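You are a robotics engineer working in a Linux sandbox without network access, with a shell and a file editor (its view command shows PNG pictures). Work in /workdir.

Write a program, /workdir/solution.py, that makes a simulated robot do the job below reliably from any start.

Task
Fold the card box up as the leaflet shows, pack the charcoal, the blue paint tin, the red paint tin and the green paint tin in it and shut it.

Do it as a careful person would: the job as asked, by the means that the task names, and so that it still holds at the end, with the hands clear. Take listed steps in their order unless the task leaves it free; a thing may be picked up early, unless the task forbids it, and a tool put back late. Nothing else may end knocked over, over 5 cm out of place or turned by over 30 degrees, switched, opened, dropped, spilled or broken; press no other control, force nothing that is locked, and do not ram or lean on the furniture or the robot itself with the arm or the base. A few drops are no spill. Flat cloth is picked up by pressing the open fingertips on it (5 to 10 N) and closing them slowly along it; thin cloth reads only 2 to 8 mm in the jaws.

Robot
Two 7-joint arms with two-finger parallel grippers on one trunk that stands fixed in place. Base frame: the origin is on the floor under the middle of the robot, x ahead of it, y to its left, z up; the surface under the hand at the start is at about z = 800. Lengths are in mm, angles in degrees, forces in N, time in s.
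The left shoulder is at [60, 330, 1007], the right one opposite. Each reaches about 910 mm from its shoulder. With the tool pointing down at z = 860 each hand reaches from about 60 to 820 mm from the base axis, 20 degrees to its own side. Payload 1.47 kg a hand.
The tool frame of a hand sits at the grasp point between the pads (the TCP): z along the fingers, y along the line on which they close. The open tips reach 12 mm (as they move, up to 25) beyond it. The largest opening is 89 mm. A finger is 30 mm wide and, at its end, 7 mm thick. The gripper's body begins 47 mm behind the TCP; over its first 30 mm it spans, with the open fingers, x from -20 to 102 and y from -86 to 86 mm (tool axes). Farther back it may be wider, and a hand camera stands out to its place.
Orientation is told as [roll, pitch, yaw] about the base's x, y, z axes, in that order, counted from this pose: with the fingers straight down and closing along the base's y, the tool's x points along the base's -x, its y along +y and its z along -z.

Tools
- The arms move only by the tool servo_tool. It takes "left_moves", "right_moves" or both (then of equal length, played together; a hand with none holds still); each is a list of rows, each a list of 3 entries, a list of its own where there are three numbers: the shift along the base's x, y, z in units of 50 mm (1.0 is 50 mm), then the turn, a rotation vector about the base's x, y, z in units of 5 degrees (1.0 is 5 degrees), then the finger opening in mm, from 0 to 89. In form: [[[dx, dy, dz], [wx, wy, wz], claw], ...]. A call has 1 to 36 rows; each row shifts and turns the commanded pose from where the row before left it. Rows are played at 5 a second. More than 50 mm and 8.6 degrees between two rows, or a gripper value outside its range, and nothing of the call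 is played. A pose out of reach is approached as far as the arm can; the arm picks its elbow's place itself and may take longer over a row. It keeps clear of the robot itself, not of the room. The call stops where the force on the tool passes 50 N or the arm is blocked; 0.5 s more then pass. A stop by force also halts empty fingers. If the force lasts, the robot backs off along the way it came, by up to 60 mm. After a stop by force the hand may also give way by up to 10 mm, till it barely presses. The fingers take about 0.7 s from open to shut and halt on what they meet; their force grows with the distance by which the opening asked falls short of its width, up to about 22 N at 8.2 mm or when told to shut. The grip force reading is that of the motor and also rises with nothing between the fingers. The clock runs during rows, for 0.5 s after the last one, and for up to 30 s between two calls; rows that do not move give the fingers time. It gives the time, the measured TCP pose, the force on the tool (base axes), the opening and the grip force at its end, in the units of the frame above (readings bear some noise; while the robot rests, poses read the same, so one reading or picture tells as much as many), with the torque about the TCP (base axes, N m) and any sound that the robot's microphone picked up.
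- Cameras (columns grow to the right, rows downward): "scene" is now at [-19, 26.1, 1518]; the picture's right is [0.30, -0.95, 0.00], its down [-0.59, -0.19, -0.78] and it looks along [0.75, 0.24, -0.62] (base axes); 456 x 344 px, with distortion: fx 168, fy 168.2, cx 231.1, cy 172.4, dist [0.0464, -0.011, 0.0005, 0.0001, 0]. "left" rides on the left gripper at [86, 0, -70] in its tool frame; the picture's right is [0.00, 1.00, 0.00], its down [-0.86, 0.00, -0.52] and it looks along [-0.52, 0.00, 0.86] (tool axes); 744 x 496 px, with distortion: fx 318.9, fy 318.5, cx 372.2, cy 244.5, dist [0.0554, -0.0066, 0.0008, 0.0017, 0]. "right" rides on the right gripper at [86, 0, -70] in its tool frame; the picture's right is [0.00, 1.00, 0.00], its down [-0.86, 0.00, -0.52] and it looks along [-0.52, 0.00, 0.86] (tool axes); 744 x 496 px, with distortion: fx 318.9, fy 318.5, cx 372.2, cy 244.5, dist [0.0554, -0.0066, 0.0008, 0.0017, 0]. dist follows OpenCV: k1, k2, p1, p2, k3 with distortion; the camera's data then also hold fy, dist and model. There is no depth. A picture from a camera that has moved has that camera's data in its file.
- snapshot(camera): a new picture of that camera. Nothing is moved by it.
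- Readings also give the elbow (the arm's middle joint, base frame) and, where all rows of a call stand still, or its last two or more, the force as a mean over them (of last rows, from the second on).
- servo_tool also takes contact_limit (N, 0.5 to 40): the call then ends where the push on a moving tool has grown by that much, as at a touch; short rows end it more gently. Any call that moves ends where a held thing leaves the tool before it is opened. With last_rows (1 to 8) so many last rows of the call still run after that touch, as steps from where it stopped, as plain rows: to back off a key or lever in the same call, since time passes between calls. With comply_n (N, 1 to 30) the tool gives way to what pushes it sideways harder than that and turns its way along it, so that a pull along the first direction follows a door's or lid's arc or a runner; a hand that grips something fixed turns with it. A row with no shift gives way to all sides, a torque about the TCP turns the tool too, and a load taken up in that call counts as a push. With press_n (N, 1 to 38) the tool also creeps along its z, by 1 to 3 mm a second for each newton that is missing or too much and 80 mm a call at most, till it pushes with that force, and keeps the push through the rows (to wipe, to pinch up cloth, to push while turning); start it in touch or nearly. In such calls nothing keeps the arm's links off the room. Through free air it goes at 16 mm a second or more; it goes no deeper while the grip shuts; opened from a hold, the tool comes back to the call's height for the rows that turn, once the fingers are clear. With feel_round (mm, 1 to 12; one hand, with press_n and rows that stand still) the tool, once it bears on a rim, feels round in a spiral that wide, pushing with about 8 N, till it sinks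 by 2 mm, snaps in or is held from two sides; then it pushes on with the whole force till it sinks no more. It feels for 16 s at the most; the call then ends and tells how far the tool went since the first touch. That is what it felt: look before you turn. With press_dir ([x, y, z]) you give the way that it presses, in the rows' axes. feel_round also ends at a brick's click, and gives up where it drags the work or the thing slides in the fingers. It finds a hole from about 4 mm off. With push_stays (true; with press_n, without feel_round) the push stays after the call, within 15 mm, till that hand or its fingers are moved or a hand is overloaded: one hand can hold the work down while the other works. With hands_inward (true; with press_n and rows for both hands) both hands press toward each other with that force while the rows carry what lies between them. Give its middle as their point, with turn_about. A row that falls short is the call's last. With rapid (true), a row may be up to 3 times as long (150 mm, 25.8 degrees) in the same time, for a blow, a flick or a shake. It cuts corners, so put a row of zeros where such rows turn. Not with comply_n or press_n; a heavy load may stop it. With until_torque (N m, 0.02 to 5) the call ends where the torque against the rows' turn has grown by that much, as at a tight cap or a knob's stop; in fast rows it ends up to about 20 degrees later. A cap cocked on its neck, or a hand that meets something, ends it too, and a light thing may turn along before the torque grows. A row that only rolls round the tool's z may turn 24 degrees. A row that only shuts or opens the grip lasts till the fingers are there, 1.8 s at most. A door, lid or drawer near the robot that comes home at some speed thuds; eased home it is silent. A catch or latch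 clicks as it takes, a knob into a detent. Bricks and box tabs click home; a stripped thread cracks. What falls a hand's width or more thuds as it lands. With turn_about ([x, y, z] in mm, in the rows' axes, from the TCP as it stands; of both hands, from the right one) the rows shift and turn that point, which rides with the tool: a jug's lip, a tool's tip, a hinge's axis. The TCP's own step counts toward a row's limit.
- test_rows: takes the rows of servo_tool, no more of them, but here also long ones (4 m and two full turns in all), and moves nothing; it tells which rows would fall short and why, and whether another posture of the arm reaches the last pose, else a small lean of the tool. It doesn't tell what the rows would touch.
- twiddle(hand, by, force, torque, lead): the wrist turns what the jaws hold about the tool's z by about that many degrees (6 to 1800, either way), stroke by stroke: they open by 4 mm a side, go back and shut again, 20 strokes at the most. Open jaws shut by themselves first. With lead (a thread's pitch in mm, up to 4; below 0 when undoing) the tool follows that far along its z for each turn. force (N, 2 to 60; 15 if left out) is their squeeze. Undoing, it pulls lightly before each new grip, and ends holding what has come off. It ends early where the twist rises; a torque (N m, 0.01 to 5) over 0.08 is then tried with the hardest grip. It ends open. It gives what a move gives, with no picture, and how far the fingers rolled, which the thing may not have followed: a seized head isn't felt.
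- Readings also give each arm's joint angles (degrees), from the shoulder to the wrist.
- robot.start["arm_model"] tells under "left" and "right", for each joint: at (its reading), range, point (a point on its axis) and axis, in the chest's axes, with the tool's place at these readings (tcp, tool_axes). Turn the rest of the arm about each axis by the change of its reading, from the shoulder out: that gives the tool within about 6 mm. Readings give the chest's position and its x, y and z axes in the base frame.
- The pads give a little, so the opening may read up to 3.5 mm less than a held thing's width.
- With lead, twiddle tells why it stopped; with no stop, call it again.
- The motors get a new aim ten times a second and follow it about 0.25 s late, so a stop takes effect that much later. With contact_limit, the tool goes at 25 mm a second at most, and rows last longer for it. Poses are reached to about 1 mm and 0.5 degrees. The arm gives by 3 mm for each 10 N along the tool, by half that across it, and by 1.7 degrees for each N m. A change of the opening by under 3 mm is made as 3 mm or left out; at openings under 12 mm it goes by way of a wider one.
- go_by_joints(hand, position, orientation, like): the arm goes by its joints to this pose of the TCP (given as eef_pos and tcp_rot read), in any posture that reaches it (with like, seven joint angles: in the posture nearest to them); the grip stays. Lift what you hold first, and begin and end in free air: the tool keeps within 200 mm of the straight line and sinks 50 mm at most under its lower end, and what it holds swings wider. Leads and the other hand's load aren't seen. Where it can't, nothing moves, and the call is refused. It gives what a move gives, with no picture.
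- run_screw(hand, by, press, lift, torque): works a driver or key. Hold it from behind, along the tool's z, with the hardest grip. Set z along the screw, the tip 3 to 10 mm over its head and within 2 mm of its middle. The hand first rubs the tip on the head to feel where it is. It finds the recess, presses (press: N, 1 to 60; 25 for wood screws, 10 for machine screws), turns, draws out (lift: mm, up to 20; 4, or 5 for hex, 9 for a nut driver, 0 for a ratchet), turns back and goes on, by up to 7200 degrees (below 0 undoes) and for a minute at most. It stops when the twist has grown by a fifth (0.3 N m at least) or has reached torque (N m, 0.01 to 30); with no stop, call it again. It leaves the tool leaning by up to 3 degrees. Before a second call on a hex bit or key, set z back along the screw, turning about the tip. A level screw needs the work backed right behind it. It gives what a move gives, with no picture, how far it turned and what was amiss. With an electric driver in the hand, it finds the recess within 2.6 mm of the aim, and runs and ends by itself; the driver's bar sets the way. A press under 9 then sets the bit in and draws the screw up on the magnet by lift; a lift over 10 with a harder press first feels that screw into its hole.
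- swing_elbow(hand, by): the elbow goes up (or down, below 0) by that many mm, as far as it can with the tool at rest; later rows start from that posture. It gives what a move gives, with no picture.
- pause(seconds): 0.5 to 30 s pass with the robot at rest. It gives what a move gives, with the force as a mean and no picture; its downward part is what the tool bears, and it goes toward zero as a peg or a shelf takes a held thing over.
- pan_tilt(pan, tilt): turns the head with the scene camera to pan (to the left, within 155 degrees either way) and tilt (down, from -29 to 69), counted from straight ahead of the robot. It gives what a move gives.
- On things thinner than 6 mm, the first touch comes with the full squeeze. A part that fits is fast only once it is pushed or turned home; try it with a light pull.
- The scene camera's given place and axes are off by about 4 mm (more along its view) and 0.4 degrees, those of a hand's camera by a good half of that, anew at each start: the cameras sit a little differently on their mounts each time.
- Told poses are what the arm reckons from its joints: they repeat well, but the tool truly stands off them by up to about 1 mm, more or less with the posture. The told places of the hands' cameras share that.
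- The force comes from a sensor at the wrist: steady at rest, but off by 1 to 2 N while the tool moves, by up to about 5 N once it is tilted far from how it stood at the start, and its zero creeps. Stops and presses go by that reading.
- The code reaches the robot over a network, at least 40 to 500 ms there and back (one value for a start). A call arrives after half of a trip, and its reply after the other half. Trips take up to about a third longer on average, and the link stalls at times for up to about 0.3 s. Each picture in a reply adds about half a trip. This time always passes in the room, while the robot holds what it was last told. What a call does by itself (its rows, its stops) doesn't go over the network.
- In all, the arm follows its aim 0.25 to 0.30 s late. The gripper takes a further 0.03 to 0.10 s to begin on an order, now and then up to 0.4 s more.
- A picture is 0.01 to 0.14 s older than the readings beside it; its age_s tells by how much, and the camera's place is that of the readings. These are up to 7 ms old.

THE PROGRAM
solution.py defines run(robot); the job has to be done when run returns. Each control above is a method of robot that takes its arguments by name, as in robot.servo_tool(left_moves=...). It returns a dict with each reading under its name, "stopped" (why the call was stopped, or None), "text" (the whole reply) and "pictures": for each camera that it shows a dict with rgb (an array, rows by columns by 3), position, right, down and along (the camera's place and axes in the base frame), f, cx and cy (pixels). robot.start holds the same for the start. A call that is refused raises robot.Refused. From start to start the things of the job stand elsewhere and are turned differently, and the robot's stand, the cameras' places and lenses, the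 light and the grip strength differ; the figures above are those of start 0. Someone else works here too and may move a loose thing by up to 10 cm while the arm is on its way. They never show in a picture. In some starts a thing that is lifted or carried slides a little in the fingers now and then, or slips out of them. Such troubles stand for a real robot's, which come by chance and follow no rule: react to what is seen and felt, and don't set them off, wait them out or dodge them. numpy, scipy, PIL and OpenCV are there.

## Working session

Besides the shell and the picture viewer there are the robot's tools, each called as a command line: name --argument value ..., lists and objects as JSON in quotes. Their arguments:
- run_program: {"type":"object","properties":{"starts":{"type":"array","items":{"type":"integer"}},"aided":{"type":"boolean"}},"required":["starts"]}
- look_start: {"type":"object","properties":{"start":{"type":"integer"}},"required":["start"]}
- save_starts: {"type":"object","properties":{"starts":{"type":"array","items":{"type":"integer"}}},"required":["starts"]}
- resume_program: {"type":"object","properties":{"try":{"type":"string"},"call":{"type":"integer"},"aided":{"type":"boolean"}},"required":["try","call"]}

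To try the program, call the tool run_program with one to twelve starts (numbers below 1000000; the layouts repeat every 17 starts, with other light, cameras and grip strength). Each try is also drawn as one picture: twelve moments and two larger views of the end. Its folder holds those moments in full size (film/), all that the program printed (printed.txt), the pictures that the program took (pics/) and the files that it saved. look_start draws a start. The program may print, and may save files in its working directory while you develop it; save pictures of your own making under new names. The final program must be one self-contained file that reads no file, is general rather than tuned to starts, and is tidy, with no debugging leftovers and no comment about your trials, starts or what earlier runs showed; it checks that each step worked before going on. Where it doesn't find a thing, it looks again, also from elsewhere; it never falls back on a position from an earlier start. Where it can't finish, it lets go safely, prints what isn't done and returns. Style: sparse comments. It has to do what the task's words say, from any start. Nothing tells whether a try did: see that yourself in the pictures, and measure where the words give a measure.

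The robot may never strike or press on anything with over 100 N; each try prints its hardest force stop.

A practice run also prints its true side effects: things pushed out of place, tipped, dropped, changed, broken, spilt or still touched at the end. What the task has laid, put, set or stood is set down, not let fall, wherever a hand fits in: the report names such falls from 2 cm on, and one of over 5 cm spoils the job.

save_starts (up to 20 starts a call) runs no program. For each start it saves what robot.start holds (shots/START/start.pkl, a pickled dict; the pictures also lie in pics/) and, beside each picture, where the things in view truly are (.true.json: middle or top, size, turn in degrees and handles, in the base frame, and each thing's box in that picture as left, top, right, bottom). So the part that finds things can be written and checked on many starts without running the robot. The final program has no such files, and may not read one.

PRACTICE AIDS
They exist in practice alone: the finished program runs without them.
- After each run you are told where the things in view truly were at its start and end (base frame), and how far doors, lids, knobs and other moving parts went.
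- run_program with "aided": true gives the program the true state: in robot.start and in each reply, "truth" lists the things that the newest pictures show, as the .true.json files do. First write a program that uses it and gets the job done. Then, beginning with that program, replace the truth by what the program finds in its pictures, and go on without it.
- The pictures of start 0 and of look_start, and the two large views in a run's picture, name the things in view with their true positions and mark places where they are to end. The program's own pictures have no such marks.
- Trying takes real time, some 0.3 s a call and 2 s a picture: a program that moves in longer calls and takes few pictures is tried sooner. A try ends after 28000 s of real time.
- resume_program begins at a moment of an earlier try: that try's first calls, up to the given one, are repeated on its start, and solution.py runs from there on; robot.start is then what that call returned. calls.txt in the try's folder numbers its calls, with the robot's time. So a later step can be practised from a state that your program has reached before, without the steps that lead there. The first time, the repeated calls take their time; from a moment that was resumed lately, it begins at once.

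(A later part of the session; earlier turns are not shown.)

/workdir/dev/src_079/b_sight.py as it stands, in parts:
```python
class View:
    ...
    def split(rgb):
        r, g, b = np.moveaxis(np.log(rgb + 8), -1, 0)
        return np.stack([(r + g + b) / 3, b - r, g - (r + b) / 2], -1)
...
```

```bash
cd /workdir && cat src/f_pack.py; ls; ls runs 2>/dev/null | tail -30
```

```text
    def support(self, spot):
        """Height of what a thing would lie on there."""
        if np.all(np.abs(self.local(np.r_[spot, 0])[:2]) < [90, 80]):
            return TABLE + 3
        return TABLE + 9 * (cv2.pointPolygonTest(self.board.astype(np.float32), tuple(map(float, spot)), False) > 0)

    def see_goods(self, view, name, hint=None):
        """Notes the goods that the picture shows, and gives the one named."""
        seen = {n: see_thing(view, n, self.support, self.edge, hint if n == name else None) for n in SEATS}
        self.goods.update({n: thing for n, thing in seen.items() if thing and thing.sure})
        return seen[name]

    def find(self, name):
        """Looks for a thing where it was last, then over the board, the box and round about."""
        last, board, hint = self.goods.pop(name, None), np.r_[self.board.mean(0), TABLE], None
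        spots = [last.centre] * 2 if last else []
        spots += [board, place(self.pose, [0, -90, 0]), place(self.pose, [0, 0, 0]), board, board - Y * 130, board - X * 110, board + X * 80]
        for k, spot in enumerate(spots * 2):
            for turn in ((0, -50, 50)[k % 3], (-55, 10, -10)[k % 3]):
                try:
                    view = self.view('right', spot, bearing(spot - SHOULDER['right']) + turn, 260 if hint or (last and k == 0) else 400, 89)
                except Blocked:
                    break
                hint = self.see_goods(view, name, hint)
                if not hint or hint.sure:
                    break
                spot = hint.centre
            if hint and hint.sure:
                return hint
            hint = None
        raise Failed('it is not to be seen')

    def is_packed(self, name):
        """Lying in the box, out of the way of the wings and the flap."""
        thing = self.goods.get(name)
        return name in self.laid and thing and np.all(np.abs(self.local(thing.points) - [0, 9, 16]) < [84, 73, 22])

    def clutter(self, name):
        """Points of the walls and of the other goods."""
        corners = [(-90, 78), (-90, -74), (90, -74), (90, -84), (-90, -84), (90, -74), (90, 78), (-90, 78)]
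        points = [place(self.pose, np.linspace((*a, 0), (*b, 0), 30)) for a, b in zip(corners, corners[1:])]
        points[-1] = points[-1][np.abs(self.local(points[-1])[:, 0]) > 32]
        for other, thing in self.goods.items():
            rim = cv2.convexHull(thing.points[:, :2].astype(np.float32))[:, 0]
            points += [np.linspace((*a, TABLE), (*b, TABLE), 12) for a, b in zip(rim, np.roll(rim, 1, 0)) if other != name]
        return np.concatenate(points)

    def plan_grasp(self, name):
        """The camera's side, the tool's lean, which is kept for setting down, and the room beside the thing."""
        thing = self.goods[name]
        away, around = bearing(thing.centre - SHOULDER['right']), self.clutter(name) - thing.centre
        room = lambda a: np.abs(around @ heading(a + 90))[np.abs(around @ heading(a)) < 19].min(initial=99) - breadth(name) / 2
        if name != 'charcoal' and thing.tilt > 18:
            side = bearing(thing.axes[:, 2])
            return heading(side), 0, room(side)
        sides = bearing(thing.axes[:, 0]) + np.array([0, 180]) if name == 'charcoal' else away + np.arange(-90, 90, 10)
        side = min(sides, key=lambda a: abs(wrap(a - away)) + 20 * max(0, 28 - room(a)))
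        camera, seat, pads = heading(side), place(self.pose, [*SEATS[name], 8]), Z * tip(breadth(name))
        for lean in range(0, 26, 2):
            R, Q = tool(camera, lean, camera), rot(Z, self.pose[2]) @ tool(X, lean, X)
            if max(stretch('right', thing.centre + Z * 30 - R @ pads, R), stretch('right', seat - Q @ pads, Q)) < 634:
                return camera, lean, room(side)
        return camera, 0, room(side)

    def nudge(self, name):
        """Draws a thing by its top away from what crowds it, which also lays it flat if it leans or stands on edge."""
        hand, thing = 'right', self.goods[name]
        clutter = self.clutter(name)
        gap = lambda spot: np.linalg.norm((thing.points[:, None] + spot - thing.centre - clutter)[..., :2], axis=2).min()
        ways = ROUND if abs(thing.axes[2, 2]) > 0.5 else [unit(thing.axes[:, 2] * [e, e, 0]) for e in (1, -1)]
        way = max(ways, key=lambda w: sum(gap(thing.centre + w * d) for d in (8, 16, 24)))
        R = tool(heading(bearing(thing.centre - SHOULDER[hand])))
        over = lambda z: (*within_reach(hand, np.r_[thing.centre[:2], z], R, Z * tip(0)), 0)
        self.fly(hand, over(TABLE + 110), 130)
        self.path(hand, [over(thing.points[:, 2].max() + 8)], step=15)
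        if self.path(hand, [over(thing.centre[2])], step=2, contact_limit=1.5):
            self.path(hand, [(self.aim[hand][0] + way * 28, None, None)], step=4, press_n=3, press_dir=[0, 0, -1])
        self.shift(hand, Z * 90)

    def pick(self, name):
        """Takes a thing up once a look from right above shows that it still lies there. Gives the tool's lean, or None."""
        hand, width, thing = 'right', breadth(name), self.goods[name]

        def over(z, g):
            R = tool(camera, lean, camera)
            return (*within_reach(hand, thing.centre + Z * (z - 10 + 15 * sin(lean)), R, Z * tip(width)), g)
        for _ in range(4):
            camera, lean, room = self.plan_grasp(name)
            self.fly(hand, over(90, 89), 130)
            before, thing = thing, self.see_goods(self.snap(hand), name, None if thing.flat else thing)
            thing = thing if thing and thing.sure else self.find(name)
            if np.linalg.norm(thing.centre - before.centre) < 8:
                break
        camera, lean, room = self.plan_grasp(name)
        if room < 14 or (name == 'charcoal' and thing.tilt > 18):
            return self.nudge(name)
        if thing.tilt > 65:
            thing.centre[2] = self.support(thing.centre[:2]) + 24
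            camera = max((-camera, camera), key=lambda side: self.lid_shows(name, side))
        opening = width + 2 * np.clip(room - 15, 3, 11)
        self.fly(hand, over(70, opening))
        self.lower(hand, [over(25, opening), over(3.5, opening)])
        self.grip(hand, width - 5)
        if self.width(hand) < width - 4:
            self.grip(hand, opening)
            self.shift(hand, Z * 90)
            raise Blocked('the fingers closed on nothing')
        self.carrying = True
        self.shift(hand, Z * 32, step=12)
        return lean if thing.tilt <= 18 else self.lay_flat(name)

    def lid_shows(self, name, side):
        centre = self.goods[name].centre
        self.fly('right', (*within_reach('right', centre + Z * 45, tool(side), Z * tip(48)), 89), 130)
        return face_colour(self.snap('right'), name, centre, side)

    def lay_flat(self, name):
        """Tips a tin that was taken up tilted, lid up, onto a free part of the board."""
        thing, clutter, (a, b, _, d) = self.goods[name], self.clutter(name)[:, :2], self.board
        spots = [a + (b - a) * u + (d - a) * v for u in np.linspace(0.25, 0.75, 7) for v in np.linspace(0.25, 0.75, 7)]
        spot = max(spots, key=lambda s: min(np.linalg.norm(clutter - s, axis=1).min(), 65) - 0.05 * np.linalg.norm(s - thing.centre[:2]))
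        R = tool(heading(70), min(thing.tilt, 55), heading(70))
        over = lambda z: (*within_reach('right', np.r_[spot, TABLE + z], R, Z * (tip(48) - 6.5)), None)
        self.fly('right', over(100), 100)
        self.path('right', [over(45)], step=15)
        self.set_down(28)

    def put(self, name, lean):
        """Carries low; if the seat is not free, the thing goes back to where it came from."""
        hand, width, (x, y), (source, axes) = 'right', breadth(name), SEATS[name], self.aim['right']
        over = lambda y, z: self.at(hand, [x, y, z + 15 * sin(lean)], tool(X, lean, X), width)[:2] + (width - 5,)
        if self.fingertips(hand)[1] < -125:
            self.fly(hand, over(-140, 48))
            self.path(hand, [over(-128, 76), over(y, 76)], step=18)
        else:
            self.fly(hand, over(y, 80), 90)
        if self.width(hand) < width - 4:
            self.lose_load()
        if self.path(hand, [over(y, 24)], step=10, contact_limit=12):
            self.path(hand, [over(y, 80)], step=18)
            self.fly(hand, (source + Z * 40, axes, None))
            return self.set_down(80)
        self.set_down(24)
        self.laid.add(name)

    def set_down(self, depth):
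        self.shift('right', -Z * depth, contact_limit=3, step=2 if depth < 30 else 5)
        self.carrying = False
        self.grip('right', self.width('right') + 8, 2)
        self.shift('right', Z * 100, step=25)

    def pack(self, name):
        self.park('left')
        if name not in self.goods:
            self.find(name)
        if not self.is_packed(name):
            self.laid.discard(name)
            lean = self.pick(name)
            if lean is not None:
                self.put(name, lean)
            self.goods.pop(name)
            self.see_goods(self.look('right'), name)
            if name not in self.goods:
                self.find(name)
        return self.is_packed(name)

    def behind_lid(self, back, lid, r):
        """Waypoint of the left fingertips on the lid's outer face, r from its hinge."""
        u = lambda a: np.array([0, cos(a), sin(a)])
        clear = 1.5 + 15 * abs(sin(back + lid + 55))
        spot = np.array([0, 81.5, 1.5]) + 51 * u(back) + r * u(back + lid) - clear * u(back + lid + 90)
        return self.at('left', spot, tool(-Y, 55, -Y))

    def tuck_flap(self):
        """The right fingertips guide the flap's edge past the wall top; the lid gives way freely once it is in."""
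        corner = lambda y, z: self.at('right', [0, y - 13.6, z - 6.3], tool(Y, 25, Y))
        rest = self.force('left')
        for y in (-66.5, -62, -57):
            self.path('right', [corner(-125, 70), corner(-120, 86)], step=15)
            self.path('right', [corner(-94, 86), corner(-80, 77), corner(-72, 70), corner(y, 66)], step=6)
            self.path('left', [self.behind_lid(90, b, 62) for b in range(70, 83, 2)])
            self.path('right', [corner(-80, 67)], step=2)
            if np.linalg.norm(self.force('left') - rest) < 9:
                return self.path('right', [corner(-120, 75)], step=15)
            self.path('left', [self.behind_lid(90, b, 62) for b in (78, 74, 71, 68)])
        raise Blocked('the flap does not go in')

    def shut(self):
        """The left hand swings the lid over from behind while the right one keeps the box from sliding."""
        R, behind = tool(-Y, 55, -Y), self.behind_lid
        front = lambda y, z: self.at('right', [0, y, z], tool(Y, 50, Y), 60)
        self.park('left')
        self.fly('right', front(-140, 90), 150)
        self.path('right', [front(-110, 32), front(-92, 27)], step=12)
        self.fly('left', self.at('left', [0, 380, 170], R), 230)
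        self.path('left', [self.at('left', [0, y, z], R) for y, z in ((350, 50), (320, 24), (262, 24))], step=20)
        self.path('left', [behind(a, 0, np.interp(a, [20, 60], [140, 125])) for a in np.arange(20, 86, 5)], step=18)
        near = 18 if self.fold['lid'] > 45 else 48
        self.fold['lid'] = 60
        self.path('left', [behind(90, 0, near + 2), behind(90, 20, near)], step=12)
        self.wait(4)
        if self.path('left', [behind(90, b, np.interp(b, [20, 64], [near, 62])) for b in np.arange(24, 69, 4)], contact_limit=14):
            raise Blocked('a wing does not go in')
        self.path('right', [front(-130, 34)], step=15)
        self.tuck_flap()
        self.path('right', [front(-120, 32), front(-92, 27)], step=15)
        rest = self.force('left')
        if self.path('left', [behind(90, 82, 100), behind(90, 84, 135), behind(90, 90, 135)], step=10, contact_limit=22):
            raise Blocked('the flap does not go in')
        for b in (92, 94, 96, 98):
            self.path('left', [behind(90, b, 135)], step=6)
            if np.linalg.norm(self.force('left') - rest) > 9:
                break
        self.wait(15)
        self.shift('left', Z * 20, step=4)
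        self.shift('left', Z * 90)
        self.path('right', [front(-140, 60), front(-170, 140)])
        self.park('right')
        self.wait(5)
        self.fold.update(back=88, lid=92, flap=87)
        view = self.view('left', place(self.pose, [8, 0, 20]), 0, 320)
        pose, _, clear = read_box(view, self.pose, self.fold)
        if clear > 0.45 and lid_is_down(view, pose):
            self.pose = pose
            return True
        self.fold['lid'] = 60
        self.look('left', -60)

    def step(self, what, action, *arguments):
        upset = False
        for _ in range(8 if action in (self.pack, self.fold_side) else 4):
            try:
                if upset:
                    self.recover()
                upset = False
                self.keep_station()
                if action(*arguments):
                    return
                print(f'{what}: not right yet')
            except (Blocked, self.robot.Refused) as trouble:
                print(f'{what}: {trouble}')
                upset = True
        raise Failed('it did not work')

    def recover(self):
        self.back_off()
        if self.board is not None:
            self.park('right')
            self.look('left')
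            self.park('left')

    def keep_station(self):
        """Draws the box back if it has been moved far."""
        if self.station is not None and max(np.linalg.norm((self.pose - self.station)[:2]) / 40, abs(wrap(self.pose[2])) / 10) > 1:
            if self.fold['front'] > 70:
                self.draw_tray(self.station[0])
            elif self.fold['front'] < 8:
                self.bring(self.station[0])

    def back_off(self):
        self.aim = {hand: self.measured(hand) for hand in SHOULDER}
        if self.carrying:
            self.set_down(110)
        self.carrying = False
        for hand in sorted(SHOULDER, key=lambda h: bool(self.holding[h])):
            self.holding[hand] = 'loose' if self.aim[hand][0][2] < TABLE + 200 else None
            self.let_go(hand)

    def lay_out(self):
        self.bring(self.edge + 167)
        self.park('left')
        self.calibrate('right', (70, 0, -80), -60)
        self.park('right')
        return True

    def steps(self):
        yield 'find the box and the goods', self.survey
        yield 'draw the card into place', self.lay_out
        for name in ('side-', 'side+'):
            yield 'fold up the sides', self.fold_side, name
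        for name in ('ear-+', 'ear++', 'ear+-', 'ear--'):
            yield 'fold in the ears', self.fold_ear, name
        yield 'raise the front wall', self.raise_front
        yield 'roll the inner wall into its slots', self.roll_front
        yield 'raise the back wall', lambda: self.draw_tray(self.edge + 155)
        yield 'raise the back wall', self.raise_back
        for name in ('wing-', 'wing+'):
            yield 'fold the wings', self.fold_wing, name
        yield 'fold the flap', self.fold_flap
        yield 'stand the lid up', lambda: self.draw_tray(np.clip(470, self.edge + 110, self.edge + 155))
        yield 'stand the lid up', self.raise_lid
        for name in SEATS:
            yield f'pack the {name}' + ' paint tin' * (name != 'charcoal'), self.pack, name
        yield 'shut the lid', self.shut


dev
pics
runs
shots
solution.py
src
start0
111_start219
112_start219
113_start204
114_start210
115_start306
115_start308
115_start309
115_start312
115_start313
115_start314
115_start315
115_start316
115_start318
115_start320
115_start321
115_start322
116_start322
117_start323
117_start324
117_start325
117_start326
117_start327
117_start328
117_start333
117_start334
117_start336
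117_start339
118_start326
119_start326
120_start326
```

```bash
cd /workdir && ls runs/117_start326 | head -20; sed -n 300,345p runs/117_start326/calls.txt | cut -c1-200; grep -c . runs/117_start326/calls.txt; grep -l click runs/117_start32*/*.txt
```

```text
calls.txt
film
film.png
pics
printed.txt
solution.py
300 743.2 s servo_tool
301 744.3 s servo_tool
302 745.4 s servo_tool
303 746.6 s servo_tool
304 750.3 s servo_tool
305 752.1 s servo_tool
306 753.8 s servo_tool
307 754.9 s servo_tool
308 756.1 s servo_tool
309 757.2 s servo_tool
310 758.3 s servo_tool
311 759.5 s servo_tool
312 763.0 s servo_tool
313 764.8 s servo_tool
314 766.6 s servo_tool
315 767.7 s servo_tool
316 768.8 s servo_tool
317 769.9 s servo_tool
318 771.1 s servo_tool
319 772.2 s servo_tool
320 773.4 s servo_tool
321 774.5 s servo_tool
322 778.3 s servo_tool
323 780.0 s servo_tool
324 781.7 s servo_tool
325 784.2 s servo_tool
326 786.8 s servo_tool
327 788.4 s servo_tool
328 789.9 s servo_tool
329 790.1 s snapshot
330 792.5 s servo_tool
331 795.3 s servo_tool
332 797.0 s servo_tool
333 797.2 s snapshot
334 800.2 s servo_tool
335 801.4 s servo_tool
336 803.6 s servo_tool
337 805.5 s servo_tool
338 809.4 s servo_tool
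339 810.7 s servo_tool
340 812.7 s servo_tool
341 814.0 s servo_tool
342 814.1 s snapshot
343 816.8 s servo_tool
344 819.4 s servo_tool
345 821.5 s servo_tool
493
```

```bash
cd /workdir && cat src/a_geo.py src/b_model.py src/b_sight.py; cat dev/aid.py
```

```text
"""Folds the card box, packs the charcoal and the three paint tins in it and shuts it."""
import re

import cv2
import numpy as np
from scipy.ndimage import binary_fill_holes, gaussian_filter1d, maximum_filter1d
from scipy.optimize import least_squares
from scipy.spatial.transform import Rotation

X, Y, Z = np.eye(3)
SHOULDER = {'left': np.array([60., 330, 1007]), 'right': np.array([60., -330, 1007])}
OTHER = {'left': 'right', 'right': 'left'}
LENS = np.array([86., 0, -70])
TABLE = 800.


class Failed(Exception):
    pass


def sin(a):
    return np.sin(np.radians(a))


def cos(a):
    return np.cos(np.radians(a))


def wrap(a):
    return (a + 180) % 360 - 180


def unit(v):
    return np.asarray(v, float) / np.linalg.norm(v)


def bearing(v):
    return np.degrees(np.arctan2(v[1], v[0]))


def heading(a):
    return np.array([cos(a), sin(a), 0])


def rot(axis, a):
    return Rotation.from_rotvec(unit(axis) * a, degrees=True).as_matrix()


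def place(pose, points):
    """Box-frame points in the base frame; pose is x, y, yaw."""
    return np.asarray(points, float) @ rot(Z, pose[2]).T + [pose[0], pose[1], TABLE]


EARS = {'ear' + a + b: (int(a + '1'), int(b + '1')) for a in '+-' for b in '+-'}
HINGES = ['side+', 'side-', *EARS, 'front', 'top', 'inner', 'back', 'lid', 'wing+', 'wing-', 'flap']


def panels(fold):
    """Each panel's middle plane in the box frame: a point of its hinge, the hinge's direction, the way out and the inner normal."""
    out = {'floor': (Z * 1.5, X, Y, Z)}

    def hang(name, point, hinge, flat, normal):
        a = fold[name]
        out[name] = point, hinge, flat * cos(a) + normal * sin(a), normal * cos(a) - flat * sin(a)
        return out[name]
    for e, chain in ((-1, (('front', 51), ('top', 6.3), ('inner', 48))), (1, (('back', 51), ('lid', 153), ('flap', 41)))):
        point, way, normal = Z * 1.5 + Y * e * 81.5, Y * e, Z
        for name, length in chain:
            _, _, way, normal = hang(name, point, X, way, normal)
            point = point + way * length
    for e, s in ((1, '+'), (-1, '-')):
        point, _, way, normal = hang('side' + s, Z * 1.5 + X * e * 91.5, Y, X * e, Z)
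        hang('ear' + s + '+', point + Y * 78, way, Y, normal)
        hang('ear' + s + '-', point - Y * 78, way, -Y, normal)
        point, _, way, normal = out['lid']
        hang('wing' + s, point + X * e * 87, way, X * e, normal)
    return out


CREASE, CUT, STEP = range(3)


def marks(fold):
    """What shows on the card: dark creases, dashed cut edges and steps in shade. Each has its panel, kind and ends."""
    frames, out = panels(fold), []
    flat = lambda *names: all(abs(fold[n]) < 8 for n in names)

    def add(panel, kind, along, away, lift=1.5):
        point, hinge, way, normal = frames[panel]
        out.append((panel, kind, point + np.outer(along * np.ones(2), hinge) + np.outer(away * np.ones(2), way) + normal * lift))
    covered, rolled = fold['lid'] > 45, fold['front'] > 70
    if flat('front'):
        for along in ((-85, -72), (-28, 28), (72, 85)):
            add('floor', CREASE, along, -81.5)
    if flat('front', 'top', 'inner'):
        add('inner', CREASE, (-85, 85), 0.5)
    if rolled:
        add('front', STEP, (-85, 85), 52.5, -1)
        add('inner', STEP, (-85, 85), -1, -1.5)
    else:
        add('floor', CREASE, (34, 66), -76)
        add('floor', CREASE, (-66, -34), -76)
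    if fold['lid'] > 85:
        add('floor', CREASE, (-80, 80), -72.5, 50)
    if not covered:
        if flat('back'):
            add('floor', CREASE, (-85, 85), 81.5)
        add('lid', CREASE, (-82, 82), 0)
        add('lid', CREASE if flat('flap') else STEP, (-76, 76), 153 if flat('flap') else 152)
        if fold['flap'] > 20:
            add('flap', STEP, (-66, 66), 41, 0)
    for e, s in ((1, '+'), (-1, '-')):
        if flat('side' + s):
            add('floor', CREASE, e * 91.5, (-72, 72))
            for k in (1, -1):
                add('floor', CREASE, e * 93, (k * 85, k * 130))
                add('side' + s, CREASE, k * 78.5, (6.5, 46.5))
        if fold['side' + s] > 50:
            add('side' + s, CUT, (-75, 75), 51, 0)
            if not covered:
                add('floor', STEP, e * 90, (-65, 65))
        for ear in ('ear' + s + '+', 'ear' + s + '-'):
            if fold[ear] > 50 and not covered and not (rolled and ear[-1] == '-'):
                add(ear, CUT, 51, (4, 30), 0)
                add(ear, CUT, (50, 44), (32, 54), 0)
        if not covered:
            add('lid', CREASE if flat('wing' + s) else STEP, e * (87 if flat('wing' + s) else 85.5), (12.5, 139.5))
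            if fold['wing' + s] > 50:
                add('wing' + s, CUT, (56, 125), 41, 0)
    return out


class View:
    """A picture with its camera; mount corrects the camera's told place and axes."""

    def __init__(self, picture, mount=np.zeros(6)):
        self.data, self.mount = picture, mount
        self.rgb = np.asarray(picture['rgb'], np.float32)
        self.axes = np.array([picture['right'], picture['down'], picture['along']])
        self.eye = np.array(picture['position'], float)
        self.grey = np.log(self.rgb.mean(2) + 12)
        soft = cv2.GaussianBlur(self.rgb, (0, 0), 1.2)
        brown = (soft[..., 0] - soft[..., 2] > 0.09 * soft[..., 0] + 4).astype(np.uint8)
        brown = cv2.morphologyEx(brown, cv2.MORPH_CLOSE, np.ones((7, 7), np.uint8))
        self.brown = cv2.erode(brown, np.ones((9, 9), np.uint8)).astype(np.float32)
        soft = cv2.GaussianBlur(self.grey, (0, 0), 0.8)
        u, v = cv2.Sobel(soft, -1, 1, 0) / 8, cv2.Sobel(soft, -1, 0, 1) / 8
        a, b, c = (cv2.GaussianBlur(k, (0, 0), 2) for k in (u * u, v * v, u * v))
        self.dashes = np.sqrt(np.maximum((a + b) / 2 - np.hypot((a - b) / 2, c), 0))
        self.near_brown = cv2.dilate(self.brown, np.ones((17, 17), np.uint8))

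    def project(self, points, mount=None):
        mount, c = self.mount if mount is None else mount, self.data
        d = ((points - self.eye) @ self.axes.T - mount[:3]) @ Rotation.from_rotvec(mount[3:], degrees=True).as_matrix()
        x, y = np.moveaxis(d[..., :2] / np.maximum(d[..., 2:], 1), -1, 0)
        k1, k2, p1, p2, k3 = c['dist']
        r = np.minimum(x * x + y * y, 3)
        u = x * k + 2 * p1 * x * y + p2 * (r + 2 * x * x)
        v = y * k + 2 * p2 * x * y + p1 * (r + 2 * y * y)
        return np.stack([u * c['f'] + c['cx'], v * c['fy'] + c['cy']], -1)

    def on_plane(self, pixels, z):
        """Where the pixels' rays meet a level plane."""
        c = self.data
        lens = np.array([[c['f'], 0, c['cx']], [0, c['fy'], c['cy']], [0, 0, 1]])
        flat = cv2.undistortPoints(pixels.astype(float)[:, None], lens, np.array(c['dist'], float))[:, 0]
        rays = np.c_[flat, np.ones(len(flat))] @ self.axes
        return self.eye + rays * (z - self.eye[2]) / np.minimum(rays[:, 2:], -1e-3)

    def plane(self, xs, ys, z):
        """Pixels of a level grid; rows run along x, columns along y."""
        return self.project(np.stack(np.broadcast_arrays(xs[:, None], ys[None], float(z)), -1))


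def sample(image, pixels):
    flat = pixels.reshape(-1, *pixels.shape[-2:]).astype(np.float32)
    return cv2.remap(image, flat, None, cv2.INTER_LINEAR).reshape(pixels.shape[:-1] + image.shape[2:])


def find_table_edge(view):
    """x of the bench's front edge: the strongest straight step from dark to bright."""
    xs, ys = np.arange(180., 680, 2), np.arange(-200., 700, 6)
    grey = sample(view.grey, view.plane(xs, ys, TABLE))
    grey[grey < 3.6] = np.nan
    step = grey[4:] - grey[:-4]
    seen = np.isfinite(step)
    score = np.clip(np.nan_to_num(step), -0.4, 0.4).sum(1) / np.maximum(seen.sum(1), 40)
    score = gaussian_filter1d(score, 1)
    return xs[score.argmax() + 2] if score.max() > 0.15 else None


def search_box(view, found, centre, span, yaws):
    """The pose, anywhere within span of centre, at which the level creases and cut edges fit the picture best."""
    half, m = int((span + 340) / 2), int(span / 2)
    axis, layers = np.arange(-half, half + 1) * 2., {}
    for _, kind, ends in found:
        run = np.abs(ends[1] - ends[0])
        if kind != STEP and run.max() > 8 * np.median(run):
            layers.setdefault((kind, 3 + 7 * round((ends[:, 2].mean() - 3) / 7)), []).append((run.argmax(), ends))
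    planes = {}
    for kind, z in layers:
        pixels = view.plane(centre[0] + axis, centre[1] + axis, TABLE + z)
        planes[kind, z] = np.dstack([sample(image, pixels) for image in
                                     ((-view.dashes, view.near_brown) if kind == CUT else (view.grey, view.brown))])
    best = (-1, None)
    for yaw in yaws:
        total, turn = 0, cv2.getRotationMatrix2D((half, half), -float(yaw), 1)
        for layer, lines in layers.items():
            grey, brown = cv2.split(cv2.warpAffine(planes[layer], turn, (len(axis), len(axis))))
            for k in {k for k, _ in lines}:
                g, b = (grey, brown) if k == 0 else (grey.T.copy(), brown.T)
                g = cv2.GaussianBlur(g, (0, 0), sigmaX=1, sigmaY=4)
                dark = np.minimum(np.roll(g, 3, 1), np.roll(g, -3, 1)) - g
                sums = np.cumsum(np.tanh(np.maximum(dark, 0) / 0.03) * b, 0)
                for ends in (ends for along, ends in lines if along == k):
                    a, c = np.sort(np.round(ends[:, k] / 2).astype(int)) + half - m
                    j = int(round(ends[:, 1 - k].mean() / 2)) + half - m
                    part = (sums[c:c + 2 * m + 1] - sums[a:a + 2 * m + 1])[:, j:j + 2 * m + 1]
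                    total = total + (part.T if k else part)
        i, j = np.unravel_index(total.argmax(), total.shape)
        if total[i, j] > best[0]:
            best = total[i, j], np.r_[centre[:2] + rot(Z, yaw)[:2, :2] @ [2. * (i - m), 2. * (j - m)], yaw]
    return best[1]


def pieces(found, length=30):
    ends, kinds = [], []
    for _, kind, (a, b) in found:
        n = max(1, round(np.linalg.norm(b - a) / length))
        ends += [[a + (b - a) * k / n, a + (b - a) * (k + 1) / n] for k in range(n)]
        kinds += [kind] * n
    return np.array(ends), np.array(kinds)


OFFSETS = np.arange(-32, 32.1, 0.5)


def responses(view, ends, kinds):
    """How strongly each piece's kind of mark shows at OFFSETS (mm) across it, whether card is seen there, and pixels per mm across."""
    a, b = np.moveaxis(view.project(ends), 1, 0)
    normal = (b - a)[:, ::-1] * [1, -1] / (np.linalg.norm(b - a, axis=1, keepdims=True) + 1e-6)
    normal *= view.data['f'] / np.maximum((ends.mean(1) - view.eye) @ view.axes[2], 30)[:, None]
    along = a[:, None] + (b - a)[:, None] * np.linspace(0.03, 0.97, 16)[:, None]
    pixels = along[:, :, None] + normal[:, None, None] * OFFSETS[:, None]
    grey, dashes = sample(view.grey, pixels).mean(1), np.sqrt(sample(view.dashes, pixels)).mean(1) ** 2
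    soft = gaussian_filter1d(grey, 2.2)
    left, right = np.roll(soft, 8, 1) - soft, np.roll(soft, -8, 1) - soft
    slope = np.abs(gaussian_filter1d(grey, 1.6, order=1))
    strength = np.choose(kinds[:, None], [np.minimum((left + right) / 2, 2 * np.minimum(left, right)) / 0.035,
                                          (dashes - np.maximum(np.roll(dashes, 12, 1), np.roll(dashes, -12, 1))) / 0.025,
                                          (slope - gaussian_filter1d(slope, 8)) / 0.012])
    seen = np.where(kinds[:, None] == CREASE, sample(view.brown, pixels).min(1), sample(view.near_brown, pixels).min(1))
    return np.maximum(strength, 0) * seen, seen > 0.5, normal


def match_marks(view, found, pose):
    """Finds the marks near pose. Gives the better pose, the matches, how clearly they show and their sum."""
    ends, kinds = pieces(found)
    middle, rows = ends.mean(1), np.arange(len(ends))
    strength, seen, normal = responses(view, place(pose, ends), kinds)
    trust = np.where(kinds == STEP, 0.6, 1)
    vote = np.tanh(strength) * trust[:, None]
    pixel, across = view.project(place(pose, middle)), normal / (normal ** 2).sum(1, keepdims=True)
    slope = np.array([((view.project(place(pose + d, middle)) - pixel) * across).sum(1) for d in np.eye(3)])
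    tries = np.mgrid[-12:13, -12:13, -4:4.1:0.5].reshape(3, -1).T
    index = np.clip(np.round((tries @ slope - OFFSETS[0]) * 2).astype(int), 12, len(OFFSETS) - 13)
    best = (maximum_filter1d(vote, 3)[rows, index].sum(1) - np.linalg.norm(tries * [1, 1, 2], axis=1) * 0.06).argmax()
    window = index[best][:, None] + np.arange(-5, 6)
    peak = strength[rows[:, None], window]
    weight = np.maximum(peak - 0.6 * peak.max(1, keepdims=True), 0) + 1e-9
    offset = (weight * OFFSETS[window]).sum(1) / weight.sum(1)
    votes = vote[rows[:, None], window[:, 3:-3]].max(1)
    is_x = np.abs(ends[:, 1] - ends[:, 0]).argmax(1) == 1
    clear = min(votes[k].sum() / ((trust * seen[rows, index[best]])[k].sum() + 1.5) for k in (is_x, ~is_x))
    return pose + tries[best], (view, middle, pixel + normal * offset[:, None], across, np.tanh(peak.max(1)) * trust), clear, votes.sum()


def solve(matches, pose, mount=None):
    """Least squares over the matches for the pose and, where one is given, the camera's mount."""
    def misses(p):
        own = None if mount is None else p[3:]
        out = [((v.project(place(p, m), own) - px) * n).sum(1) * w for v, m, px, n, w in matches]
        return np.concatenate(out + [(p[:3] - pose) * 0.02] + ([] if mount is None else [p[3:] / [4, 4, 5, .5, .5, .5]]))
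    return least_squares(misses, np.r_[pose, [] if mount is None else mount], loss='soft_l1', f_scale=0.5).x


def carried_by(hinge):
    return ('lid', 'flap', 'wing+', 'wing-') if hinge == 'back' else (hinge,)


def find_angle(view, pose, fold, name, angles):
    """The angle at which a raised panel's marks show best, and how clearly."""
    scores = []
    for a in angles:
        ends, kinds = pieces([mark for mark in marks({**fold, name: a}) if mark[0] in carried_by(name)])
        strength, seen, _ = responses(view, place(pose, ends), kinds)
        k = len(OFFSETS) // 2
        scores.append([np.tanh(strength[:, k] / w).sum() / max(seen[:, k].sum(), 0.6 * len(ends)) for w in (1, 4)])
    clear, sharp = gaussian_filter1d(np.array(scores), 0.7, axis=0).T
    return angles[sharp.argmax()], clear[sharp.argmax()]


def read_box(view, pose, fold, asked=None):
    """Pose and angles of the box, which may have been moved; the panel asked for may stand anywhere. None if it is not seen clearly."""
    fold, known = dict(fold), [mark for mark in marks(fold) if mark[0] not in carried_by(asked)]
    near = match_marks(view, known, pose)
    far = match_marks(view, known, search_box(view, known, pose, 130, pose[2] + np.arange(-36, 37, 2)))
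    pose = (far if far[3] > 1.12 * near[3] else near)[0]
    loose = [name for name in ('side-', 'side+', *EARS) if fold[name] > 50] if fold['front'] < 70 else ['back'] * (fold['flap'] > 20 > fold['lid'])
    for name in loose:
        low, high = (max(-1, fold[name] - 8), fold[name] + 8) if name == 'back' else (max(52, fold[name] - 16), fold[name] + 16)
        angle, clear = find_angle(view, pose, fold, name, np.arange(low, high, 1.))
        fold[name] = angle if clear > 0.55 else fold[name]
    if asked:
        angle, clear = find_angle(view, pose, fold, asked, np.arange(*{'back': (0, 50), 'flap': (22, 88)}.get(asked, (52, 112)), 1.))
        fold[asked] = angle if clear > (0.33 if asked == 'back' or abs(angle - 90) < 8 else 0.55) else 0
    pose, found, clear, _ = match_marks(view, marks(fold), pose)
    return solve([found], pose), fold, clear


def lid_is_down(view, pose):
    """A lid that is down leaves a dark gap along the front wall and hides neither side wall's top."""
    gap = [('floor', CREASE, np.array([[-75, -72.5, 51.5], [75, -72.5, 51.5]]))]
    tops = [('floor', CUT, np.array([[x, -72, 52.5], [x, -12, 52.5]])) for x in (-91.5, 91.5)]
    ends, kinds = pieces(gap + tops)
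    strength = responses(view, place(pose, ends), kinds)[0][:, np.abs(OFFSETS) <= 3].max(1)
    return np.sort(strength[kinds == CREASE])[1] > 8 and strength[kinds == CUT].min() > 0.5


def colours(view):
    """Brightness and two log colour ratios (blue to red, green to the others), relative to wood and card."""
    r, g, b = np.moveaxis(np.log(cv2.GaussianBlur(view.rgb, (0, 0), 0.7) + 8), -1, 0)
    split = np.dstack([(r + g + b) / 3, b - r, g - (r + b) / 2]).astype(np.float32)
    wood = split[:280][view.brown[:280] > 0.5]
    return split - np.median(wood[wood[:, 0] >= np.median(wood[:, 0])], 0) if len(wood) else split * 0


def find_board(view):
    """Corners of the blue-grey board that the goods lie on."""
    xs, ys = np.arange(200., 900, 2), np.arange(-600., 400, 2)
    light, blue, _ = np.moveaxis(cv2.GaussianBlur(sample(colours(view), view.plane(xs, ys, TABLE + 9)), (0, 0), 1), -1, 0)
    mask = ((blue > 0.32) & (blue < 0.9) & (light > -0.85) & (light < 0.04)).astype(np.uint8)
    _, labels, stats, _ = cv2.connectedComponentsWithStats(cv2.morphologyEx(mask, cv2.MORPH_OPEN, np.ones((3, 3), np.uint8)))
    for k in 1 + np.argsort(-stats[1:, 4])[:3]:
        box = cv2.minAreaRect((np.argwhere(labels == k) * 2. + [xs[0], ys[0]]).astype(np.float32))
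        if 135 < min(box[1]) < 175 and 255 < max(box[1]) < 305:
            return cv2.boxPoints(box).astype(float)


ROUND = np.array([heading(a) for a in range(0, 360, 15)])
TIN = np.concatenate([ROUND * r + Z * z for r, z in ((23, 10.5), (24, 9), (24, 3), (22, -8), (10, -10.5))])
STICKS = np.mgrid[-1:2:2, -1:2:2, -1:2:2].reshape(3, -1).T * [54.5, 18, 10.]


def lid_colour(sight):
    """Where a tilted tin shows colour to an eye in that direction: the near half of the lid's band, and the lid's face from its own side."""
    near = ROUND[1:12] @ rot(Z, bearing(sight) - 90).T * 24
    return np.concatenate([near + Z * 9.5, near - Z * 2] + [TIN[:len(ROUND)]] * int(sight[2] > 0.3))


class Thing:
    """A tin or the charcoal fitted to its outlines: lying flat on the given height, or else in any pose."""

    def __init__(self, name, sightings, start, flat_on=None):
        shape = STICKS if name == 'charcoal' else TIN
        turn = lambda p: Rotation.from_rotvec([*p[3:5], 0], degrees=True).as_matrix() @ rot(Z, p[5])
        full = lambda p: p if flat_on is None else np.r_[p[:2], flat_on + shape[:, 2].max(), 0, 0, p[5:]]

        def misses(p):
            own, out = full(p), []
            for view, reach in sightings:
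                shown = lid_colour(unit(view.eye - own[:3]) @ turn(own)) if shape is TIN and flat_on is None else shape
                pixels = view.project(shown @ turn(own).T + own[:3])
                out.append(((pixels @ ROUND[:, :2].T).max(0) - reach) * ((own[:3] - view.eye) @ view.axes[2]) / view.data['f'] + p[6])
            return np.concatenate(out + [(p - np.r_[start, 0]) * [0, 0, 0.1, 0.01, 0.01, 0.002, 5]])
        fit = least_squares(misses, np.r_[start, 0], loss='soft_l1', f_scale=0.7, x_scale=[1, 1, 1, 3, 3, 3, 1], max_nfev=30)
        self.sightings, self.numbers, self.miss = sightings, full(fit.x)[:6], np.sqrt(np.mean(fit.fun[:-7] ** 2))
        self.centre, self.axes = self.numbers[:3], turn(self.numbers)
        self.points = shape @ self.axes.T + self.centre
        self.flat, self.tilt = flat_on is not None, np.degrees(np.arccos(min(1, abs(self.axes[2, 2]))))
        self.sure = self.flat or len(sightings) > 1


def outlines(view, name):
    """Outlines of the whole blobs that have the thing's colour, at several strictnesses."""
    light, blue, green = np.moveaxis(colours(view), -1, 0)
    masks = {'charcoal': [(light < dark) & (blue > 0.22) for dark in (-0.9, -1.2, -1.5)],
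             'blue': [(blue > least) & (green < most) for least, most in ((0.7, -0.05), (0.9, 0), (1.15, 0))],
             'red': [(green < -least) & (blue < 0.2) for least in (0.22, 0.35)],
             'green': [green > least for least in (0.16, 0.26)]}
    for mask in masks[name]:
        mask = binary_fill_holes(cv2.morphologyEx(mask.astype(np.uint8), cv2.MORPH_CLOSE, np.ones((3, 3), np.uint8))).astype(np.uint8)
        core = cv2.morphologyEx(mask, cv2.MORPH_OPEN, cv2.getStructuringElement(cv2.MORPH_ELLIPSE, (11, 11)))
        for outline in cv2.findContours(mask & cv2.dilate(core, np.ones((5, 5), np.uint8)), cv2.RETR_EXTERNAL, cv2.CHAIN_APPROX_NONE)[0]:
            if outline.min() > 0 and np.all(outline.max(0) < np.array(mask.shape[::-1]) - 1):
                yield outline[:, 0]


def see_thing(view, name, support, edge, earlier=None):
    """The thing as it fits best. One that does not lie flat is only sure once a second picture bears it out."""
    flat, odd = [], []
    for outline in outlines(view, name):
        rim = view.on_plane(outline, TABLE + 20)[:, :2].astype(np.float32)
        (middle, sides, turn), area = cv2.minAreaRect(rim), cv2.contourArea(rim)
        if not (edge < middle[0] < edge + 420 and abs(middle[1]) < 750 and (1900 < area < 9000 if name == 'charcoal' else 500 < area < 4200)):
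            continue
        seen, turn = [(view, (outline @ ROUND[:, :2].T).max(0) + 0.5)], turn + 90 * (sides[1] > sides[0])
        flat.append(Thing(name, seen, np.r_[middle, TABLE + 20, 0, 0, turn], support(middle)))
        if flat[-1].miss > 1.4:
            tilts = [heading(turn) * 90, heading(turn + 90)] if name == 'charcoal' else [*ROUND[::6] * 40, heading(turn) * 90, heading(turn) * -90]
            if earlier and np.linalg.norm(earlier.centre[:2] - middle) < 40:
                seen = earlier.sightings[-1:] + seen
            odd += [Thing(name, seen, np.r_[middle, TABLE + 25, tilt[:2], turn]) for tilt in tilts]
    fits = [fit for fit in flat if fit.miss <= 1.4] or [fit for fit in odd if fit.miss < 1.8 and TABLE < fit.centre[2] < TABLE + 75]
    return min(fits, key=lambda fit: fit.miss, default=None)


def face_colour(view, name, centre, side):
    """How much of its lid's colour a tin on its rim shows low on the face to that side."""
    _, blue, green = np.moveaxis(colours(view), -1, 0)
    points = centre + side * 10 + np.cross(side, Z) * np.arange(-9, 10, 3)[:, None, None] - Z * np.arange(0, 32, 0.5)[:, None]
    return np.median(sample({'blue': blue - 2 * green, 'red': -green, 'green': green}[name], view.project(points)).max(1))


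import pickle, sys, traceback
np.set_printoptions(precision=1, suppress=True, linewidth=200)
NAMES={'left side':'side-','right side':'side+','left front ear':'ear--','right front ear':'ear+-','left back ear':'ear-+','right back ear':'ear++','front wall':'front','wall top':'top','inner wall':'inner','back wall':'back','lid':'lid','left lid wing':'wing-','right lid wing':'wing+','lid flap':'flap'}
class Dev(Job):
    SHOW=('lid','back','flap','wing-','wing+','front','top','inner')
    def __init__(s,robot):
        s.th={}; s.now={}; s.true={}; s.log=[]; s.n=0; s.last={}
        super().__init__(robot); s.note(robot.start); s.n=0
    def note(s,r):
        super().note(r); s.n+=1
        if 'truth' in r:
            s.now={t['name']:t for t in r['truth']}; s.th.update(s.now)
            for n,t in s.now.items():
                if n[9:] in NAMES: s.true[NAMES[n[9:]]]=t['now']
        if r.get('stopped') and 'as was asked' not in r['stopped']: print('   STOPPED:',str(r['stopped'])[:100])
        for l in r['text'].split('\n'):
            if 'reach' in l or 'heard' in l or 'clear of' in l: print('   !!',s.n,l[:160])
        return r
    def tp(s):
        t=s.th.get('card box'); return None if t is None else np.array([*t['centre'][:2],t['yaw']],float)
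    def say(s,tag):
        ch={k:round(v) for k,v in s.true.items() if abs(v-s.last.get(k,0))>1.5}; s.last.update({k:s.true[k] for k in ch})
        e='' if s.pose is None or s.tp() is None else np.r_[(s.pose-s.tp())[:2],wrap(s.pose[2]-s.tp()[2])]
        print(f"{s.n:3d} {s.state['time_s']:4.0f}s",tag,s.tp(),'err',e,' '.join(f'{k}={v}' for k,v in ch.items()))
    def snap(s,c):
        v=super().snap(c)
        s.log.append(dict(n=s.n,cam=c,edge=s.edge,board=s.board,pic={k:x for k,x in v.data.items() if k!='rgb'},mount=v.mount.copy(),true=dict(s.true),now=s.now,th=dict(s.th),pose=None if s.pose is None else s.pose.copy(),fold=dict(s.fold),state={k:x for k,x in s.state.items() if k not in('pictures','truth','arm_model')}))
        return v
    def look(s,hand,y=20,asked=None):
        n=s.n; v=super().look(hand,y,asked); k=sum(e['n']>n for e in s.log)
        if k>1: print('   look took',k,'FALSE')
        if asked: print('      asked',asked,s.fold[asked],'true',s.true.get(asked))
        return v
    def see_goods(s,view,name,hint=None):
        t=super().see_goods(view,name,hint); tr=s.now.get(name if name=='charcoal' else name+' paint tin')
        print('      see',name,t and (s.local(t.centre),t.flat,t.sure,round(float(t.miss),1)),t and tr and t.centre-tr['centre'],tr and tr['tilt'])
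        return t
    def put(s,name,lean):
        print('      held',s.width('right'),s.state['right_gripper_force'],lean); return super().put(name,lean)
    def wait(s,t):
        super().wait(t)
        if t==3: print('      carried',s.force('left'),s.force('right'))
    def st(s,t):
        s.snap('scene'); print('  ',t,' '.join(f"{NAMES[n[9:]]}={x['now']:.0f}" for n,x in s.now.items() if NAMES.get(n[9:]) in s.SHOW),s.tp(),s.force('left'),s.force('right'),s.fingertips('right'),round(s.width('right'),1))
    def resume(s,edge,board=None):
        s.edge=edge; s.pose=s.tp(); s.fold.update(s.true); t=s.th.get('goods board') or board and dict(centre=board,yaw=board[2])
        if t: s.board=place([*t['centre'][:2],t['yaw']],[[75,140,0],[-75,140,0],[-75,-140,0],[75,-140,0]])[:,:2]
def traced(name):
    f=getattr(Job,name)
    def g(s,*a,**k):
        r=f(s,*a,**k); s.say(name+' '+' '.join(str(x) for x in a[:2] if isinstance(x,(str,int)))+(f' -> {r:.1f}' if isinstance(r,float) else ' FALSE' if r is not None and not r else '')); return r
    setattr(Dev,name,g)
for n in TRACE: traced(n)
def run(robot):
    out=sys.stdout; sys.stdout=open('trace.txt','w')
    s=Dev(robot)
    try: main(s)
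    except Exception: traceback.print_exc(file=sys.stdout); s.say('end')
    sys.stdout.close(); sys.stdout=out; print(*[l[:110] for l in open('trace.txt') if any(k in l for k in ('FALSE','STOPPED','Failed','Error','reach',' shut '))][-8:],sep='')
    pickle.dump(s.log,open('log.pkl','wb'))
```

```bash
cd /workdir && python3 - <<'E'
import glob,re
for d in sorted(glob.glob('runs/110_*')+glob.glob('runs/115_*')+glob.glob('runs/117_*')):
    L=[l.split() for l in open(d+'/calls.txt') if re.match(r'\d+ [\d.]+ s',l)]
    t=[float(l[1]) for l in L]; dt=[0]+[b-a for a,b in zip(t,t[1:])]; k=[l[3] for l in L]
    hits=[]
    for i in range(5,len(t)):
        # >=3 short servo calls followed by a ~3.3 s call
        n=0
        while i-1-n>0 and k[i-1-n]=='servo_tool' and 0.8<dt[i-1-n]<1.65: n+=1
        if n>=4 and k[i]=='servo_tool' and 2.7<dt[i]<4.4 and 200<i<460 : hits.append((i+1,n))
    print(d[5:],hits)
E
```

```text
110_start204 [(257, 5), (265, 5), (300, 5)]
110_start205 [(215, 5)]
110_start207 [(296, 6)]
110_start208 [(213, 4)]
110_start209 []
110_start210 []
110_start212 [(217, 15)]
110_start214 []
110_start215 [(216, 5)]
110_start217 []
110_start219 [(218, 4)]
110_start220 []
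115_start306 [(207, 6)]
115_start308 [(268, 4)]
115_start309 [(325, 8)]
115_start312 [(220, 6), (227, 6), (235, 5)]
115_start313 [(204, 4)]
115_start314 []
115_start315 []
115_start316 [(206, 5)]
115_start318 []
115_start320 []
115_start321 [(212, 5)]
115_start322 []
117_start323 [(263, 4), (272, 6)]
117_start324 [(205, 6), (213, 6)]
117_start325 [(224, 4)]
117_start326 [(304, 4), (312, 5), (322, 7)]
117_start327 [(214, 8)]
117_start328 [(207, 5)]
117_start333 []
117_start334 [(227, 6)]
117_start336 []
117_start339 [(261, 6)]
```

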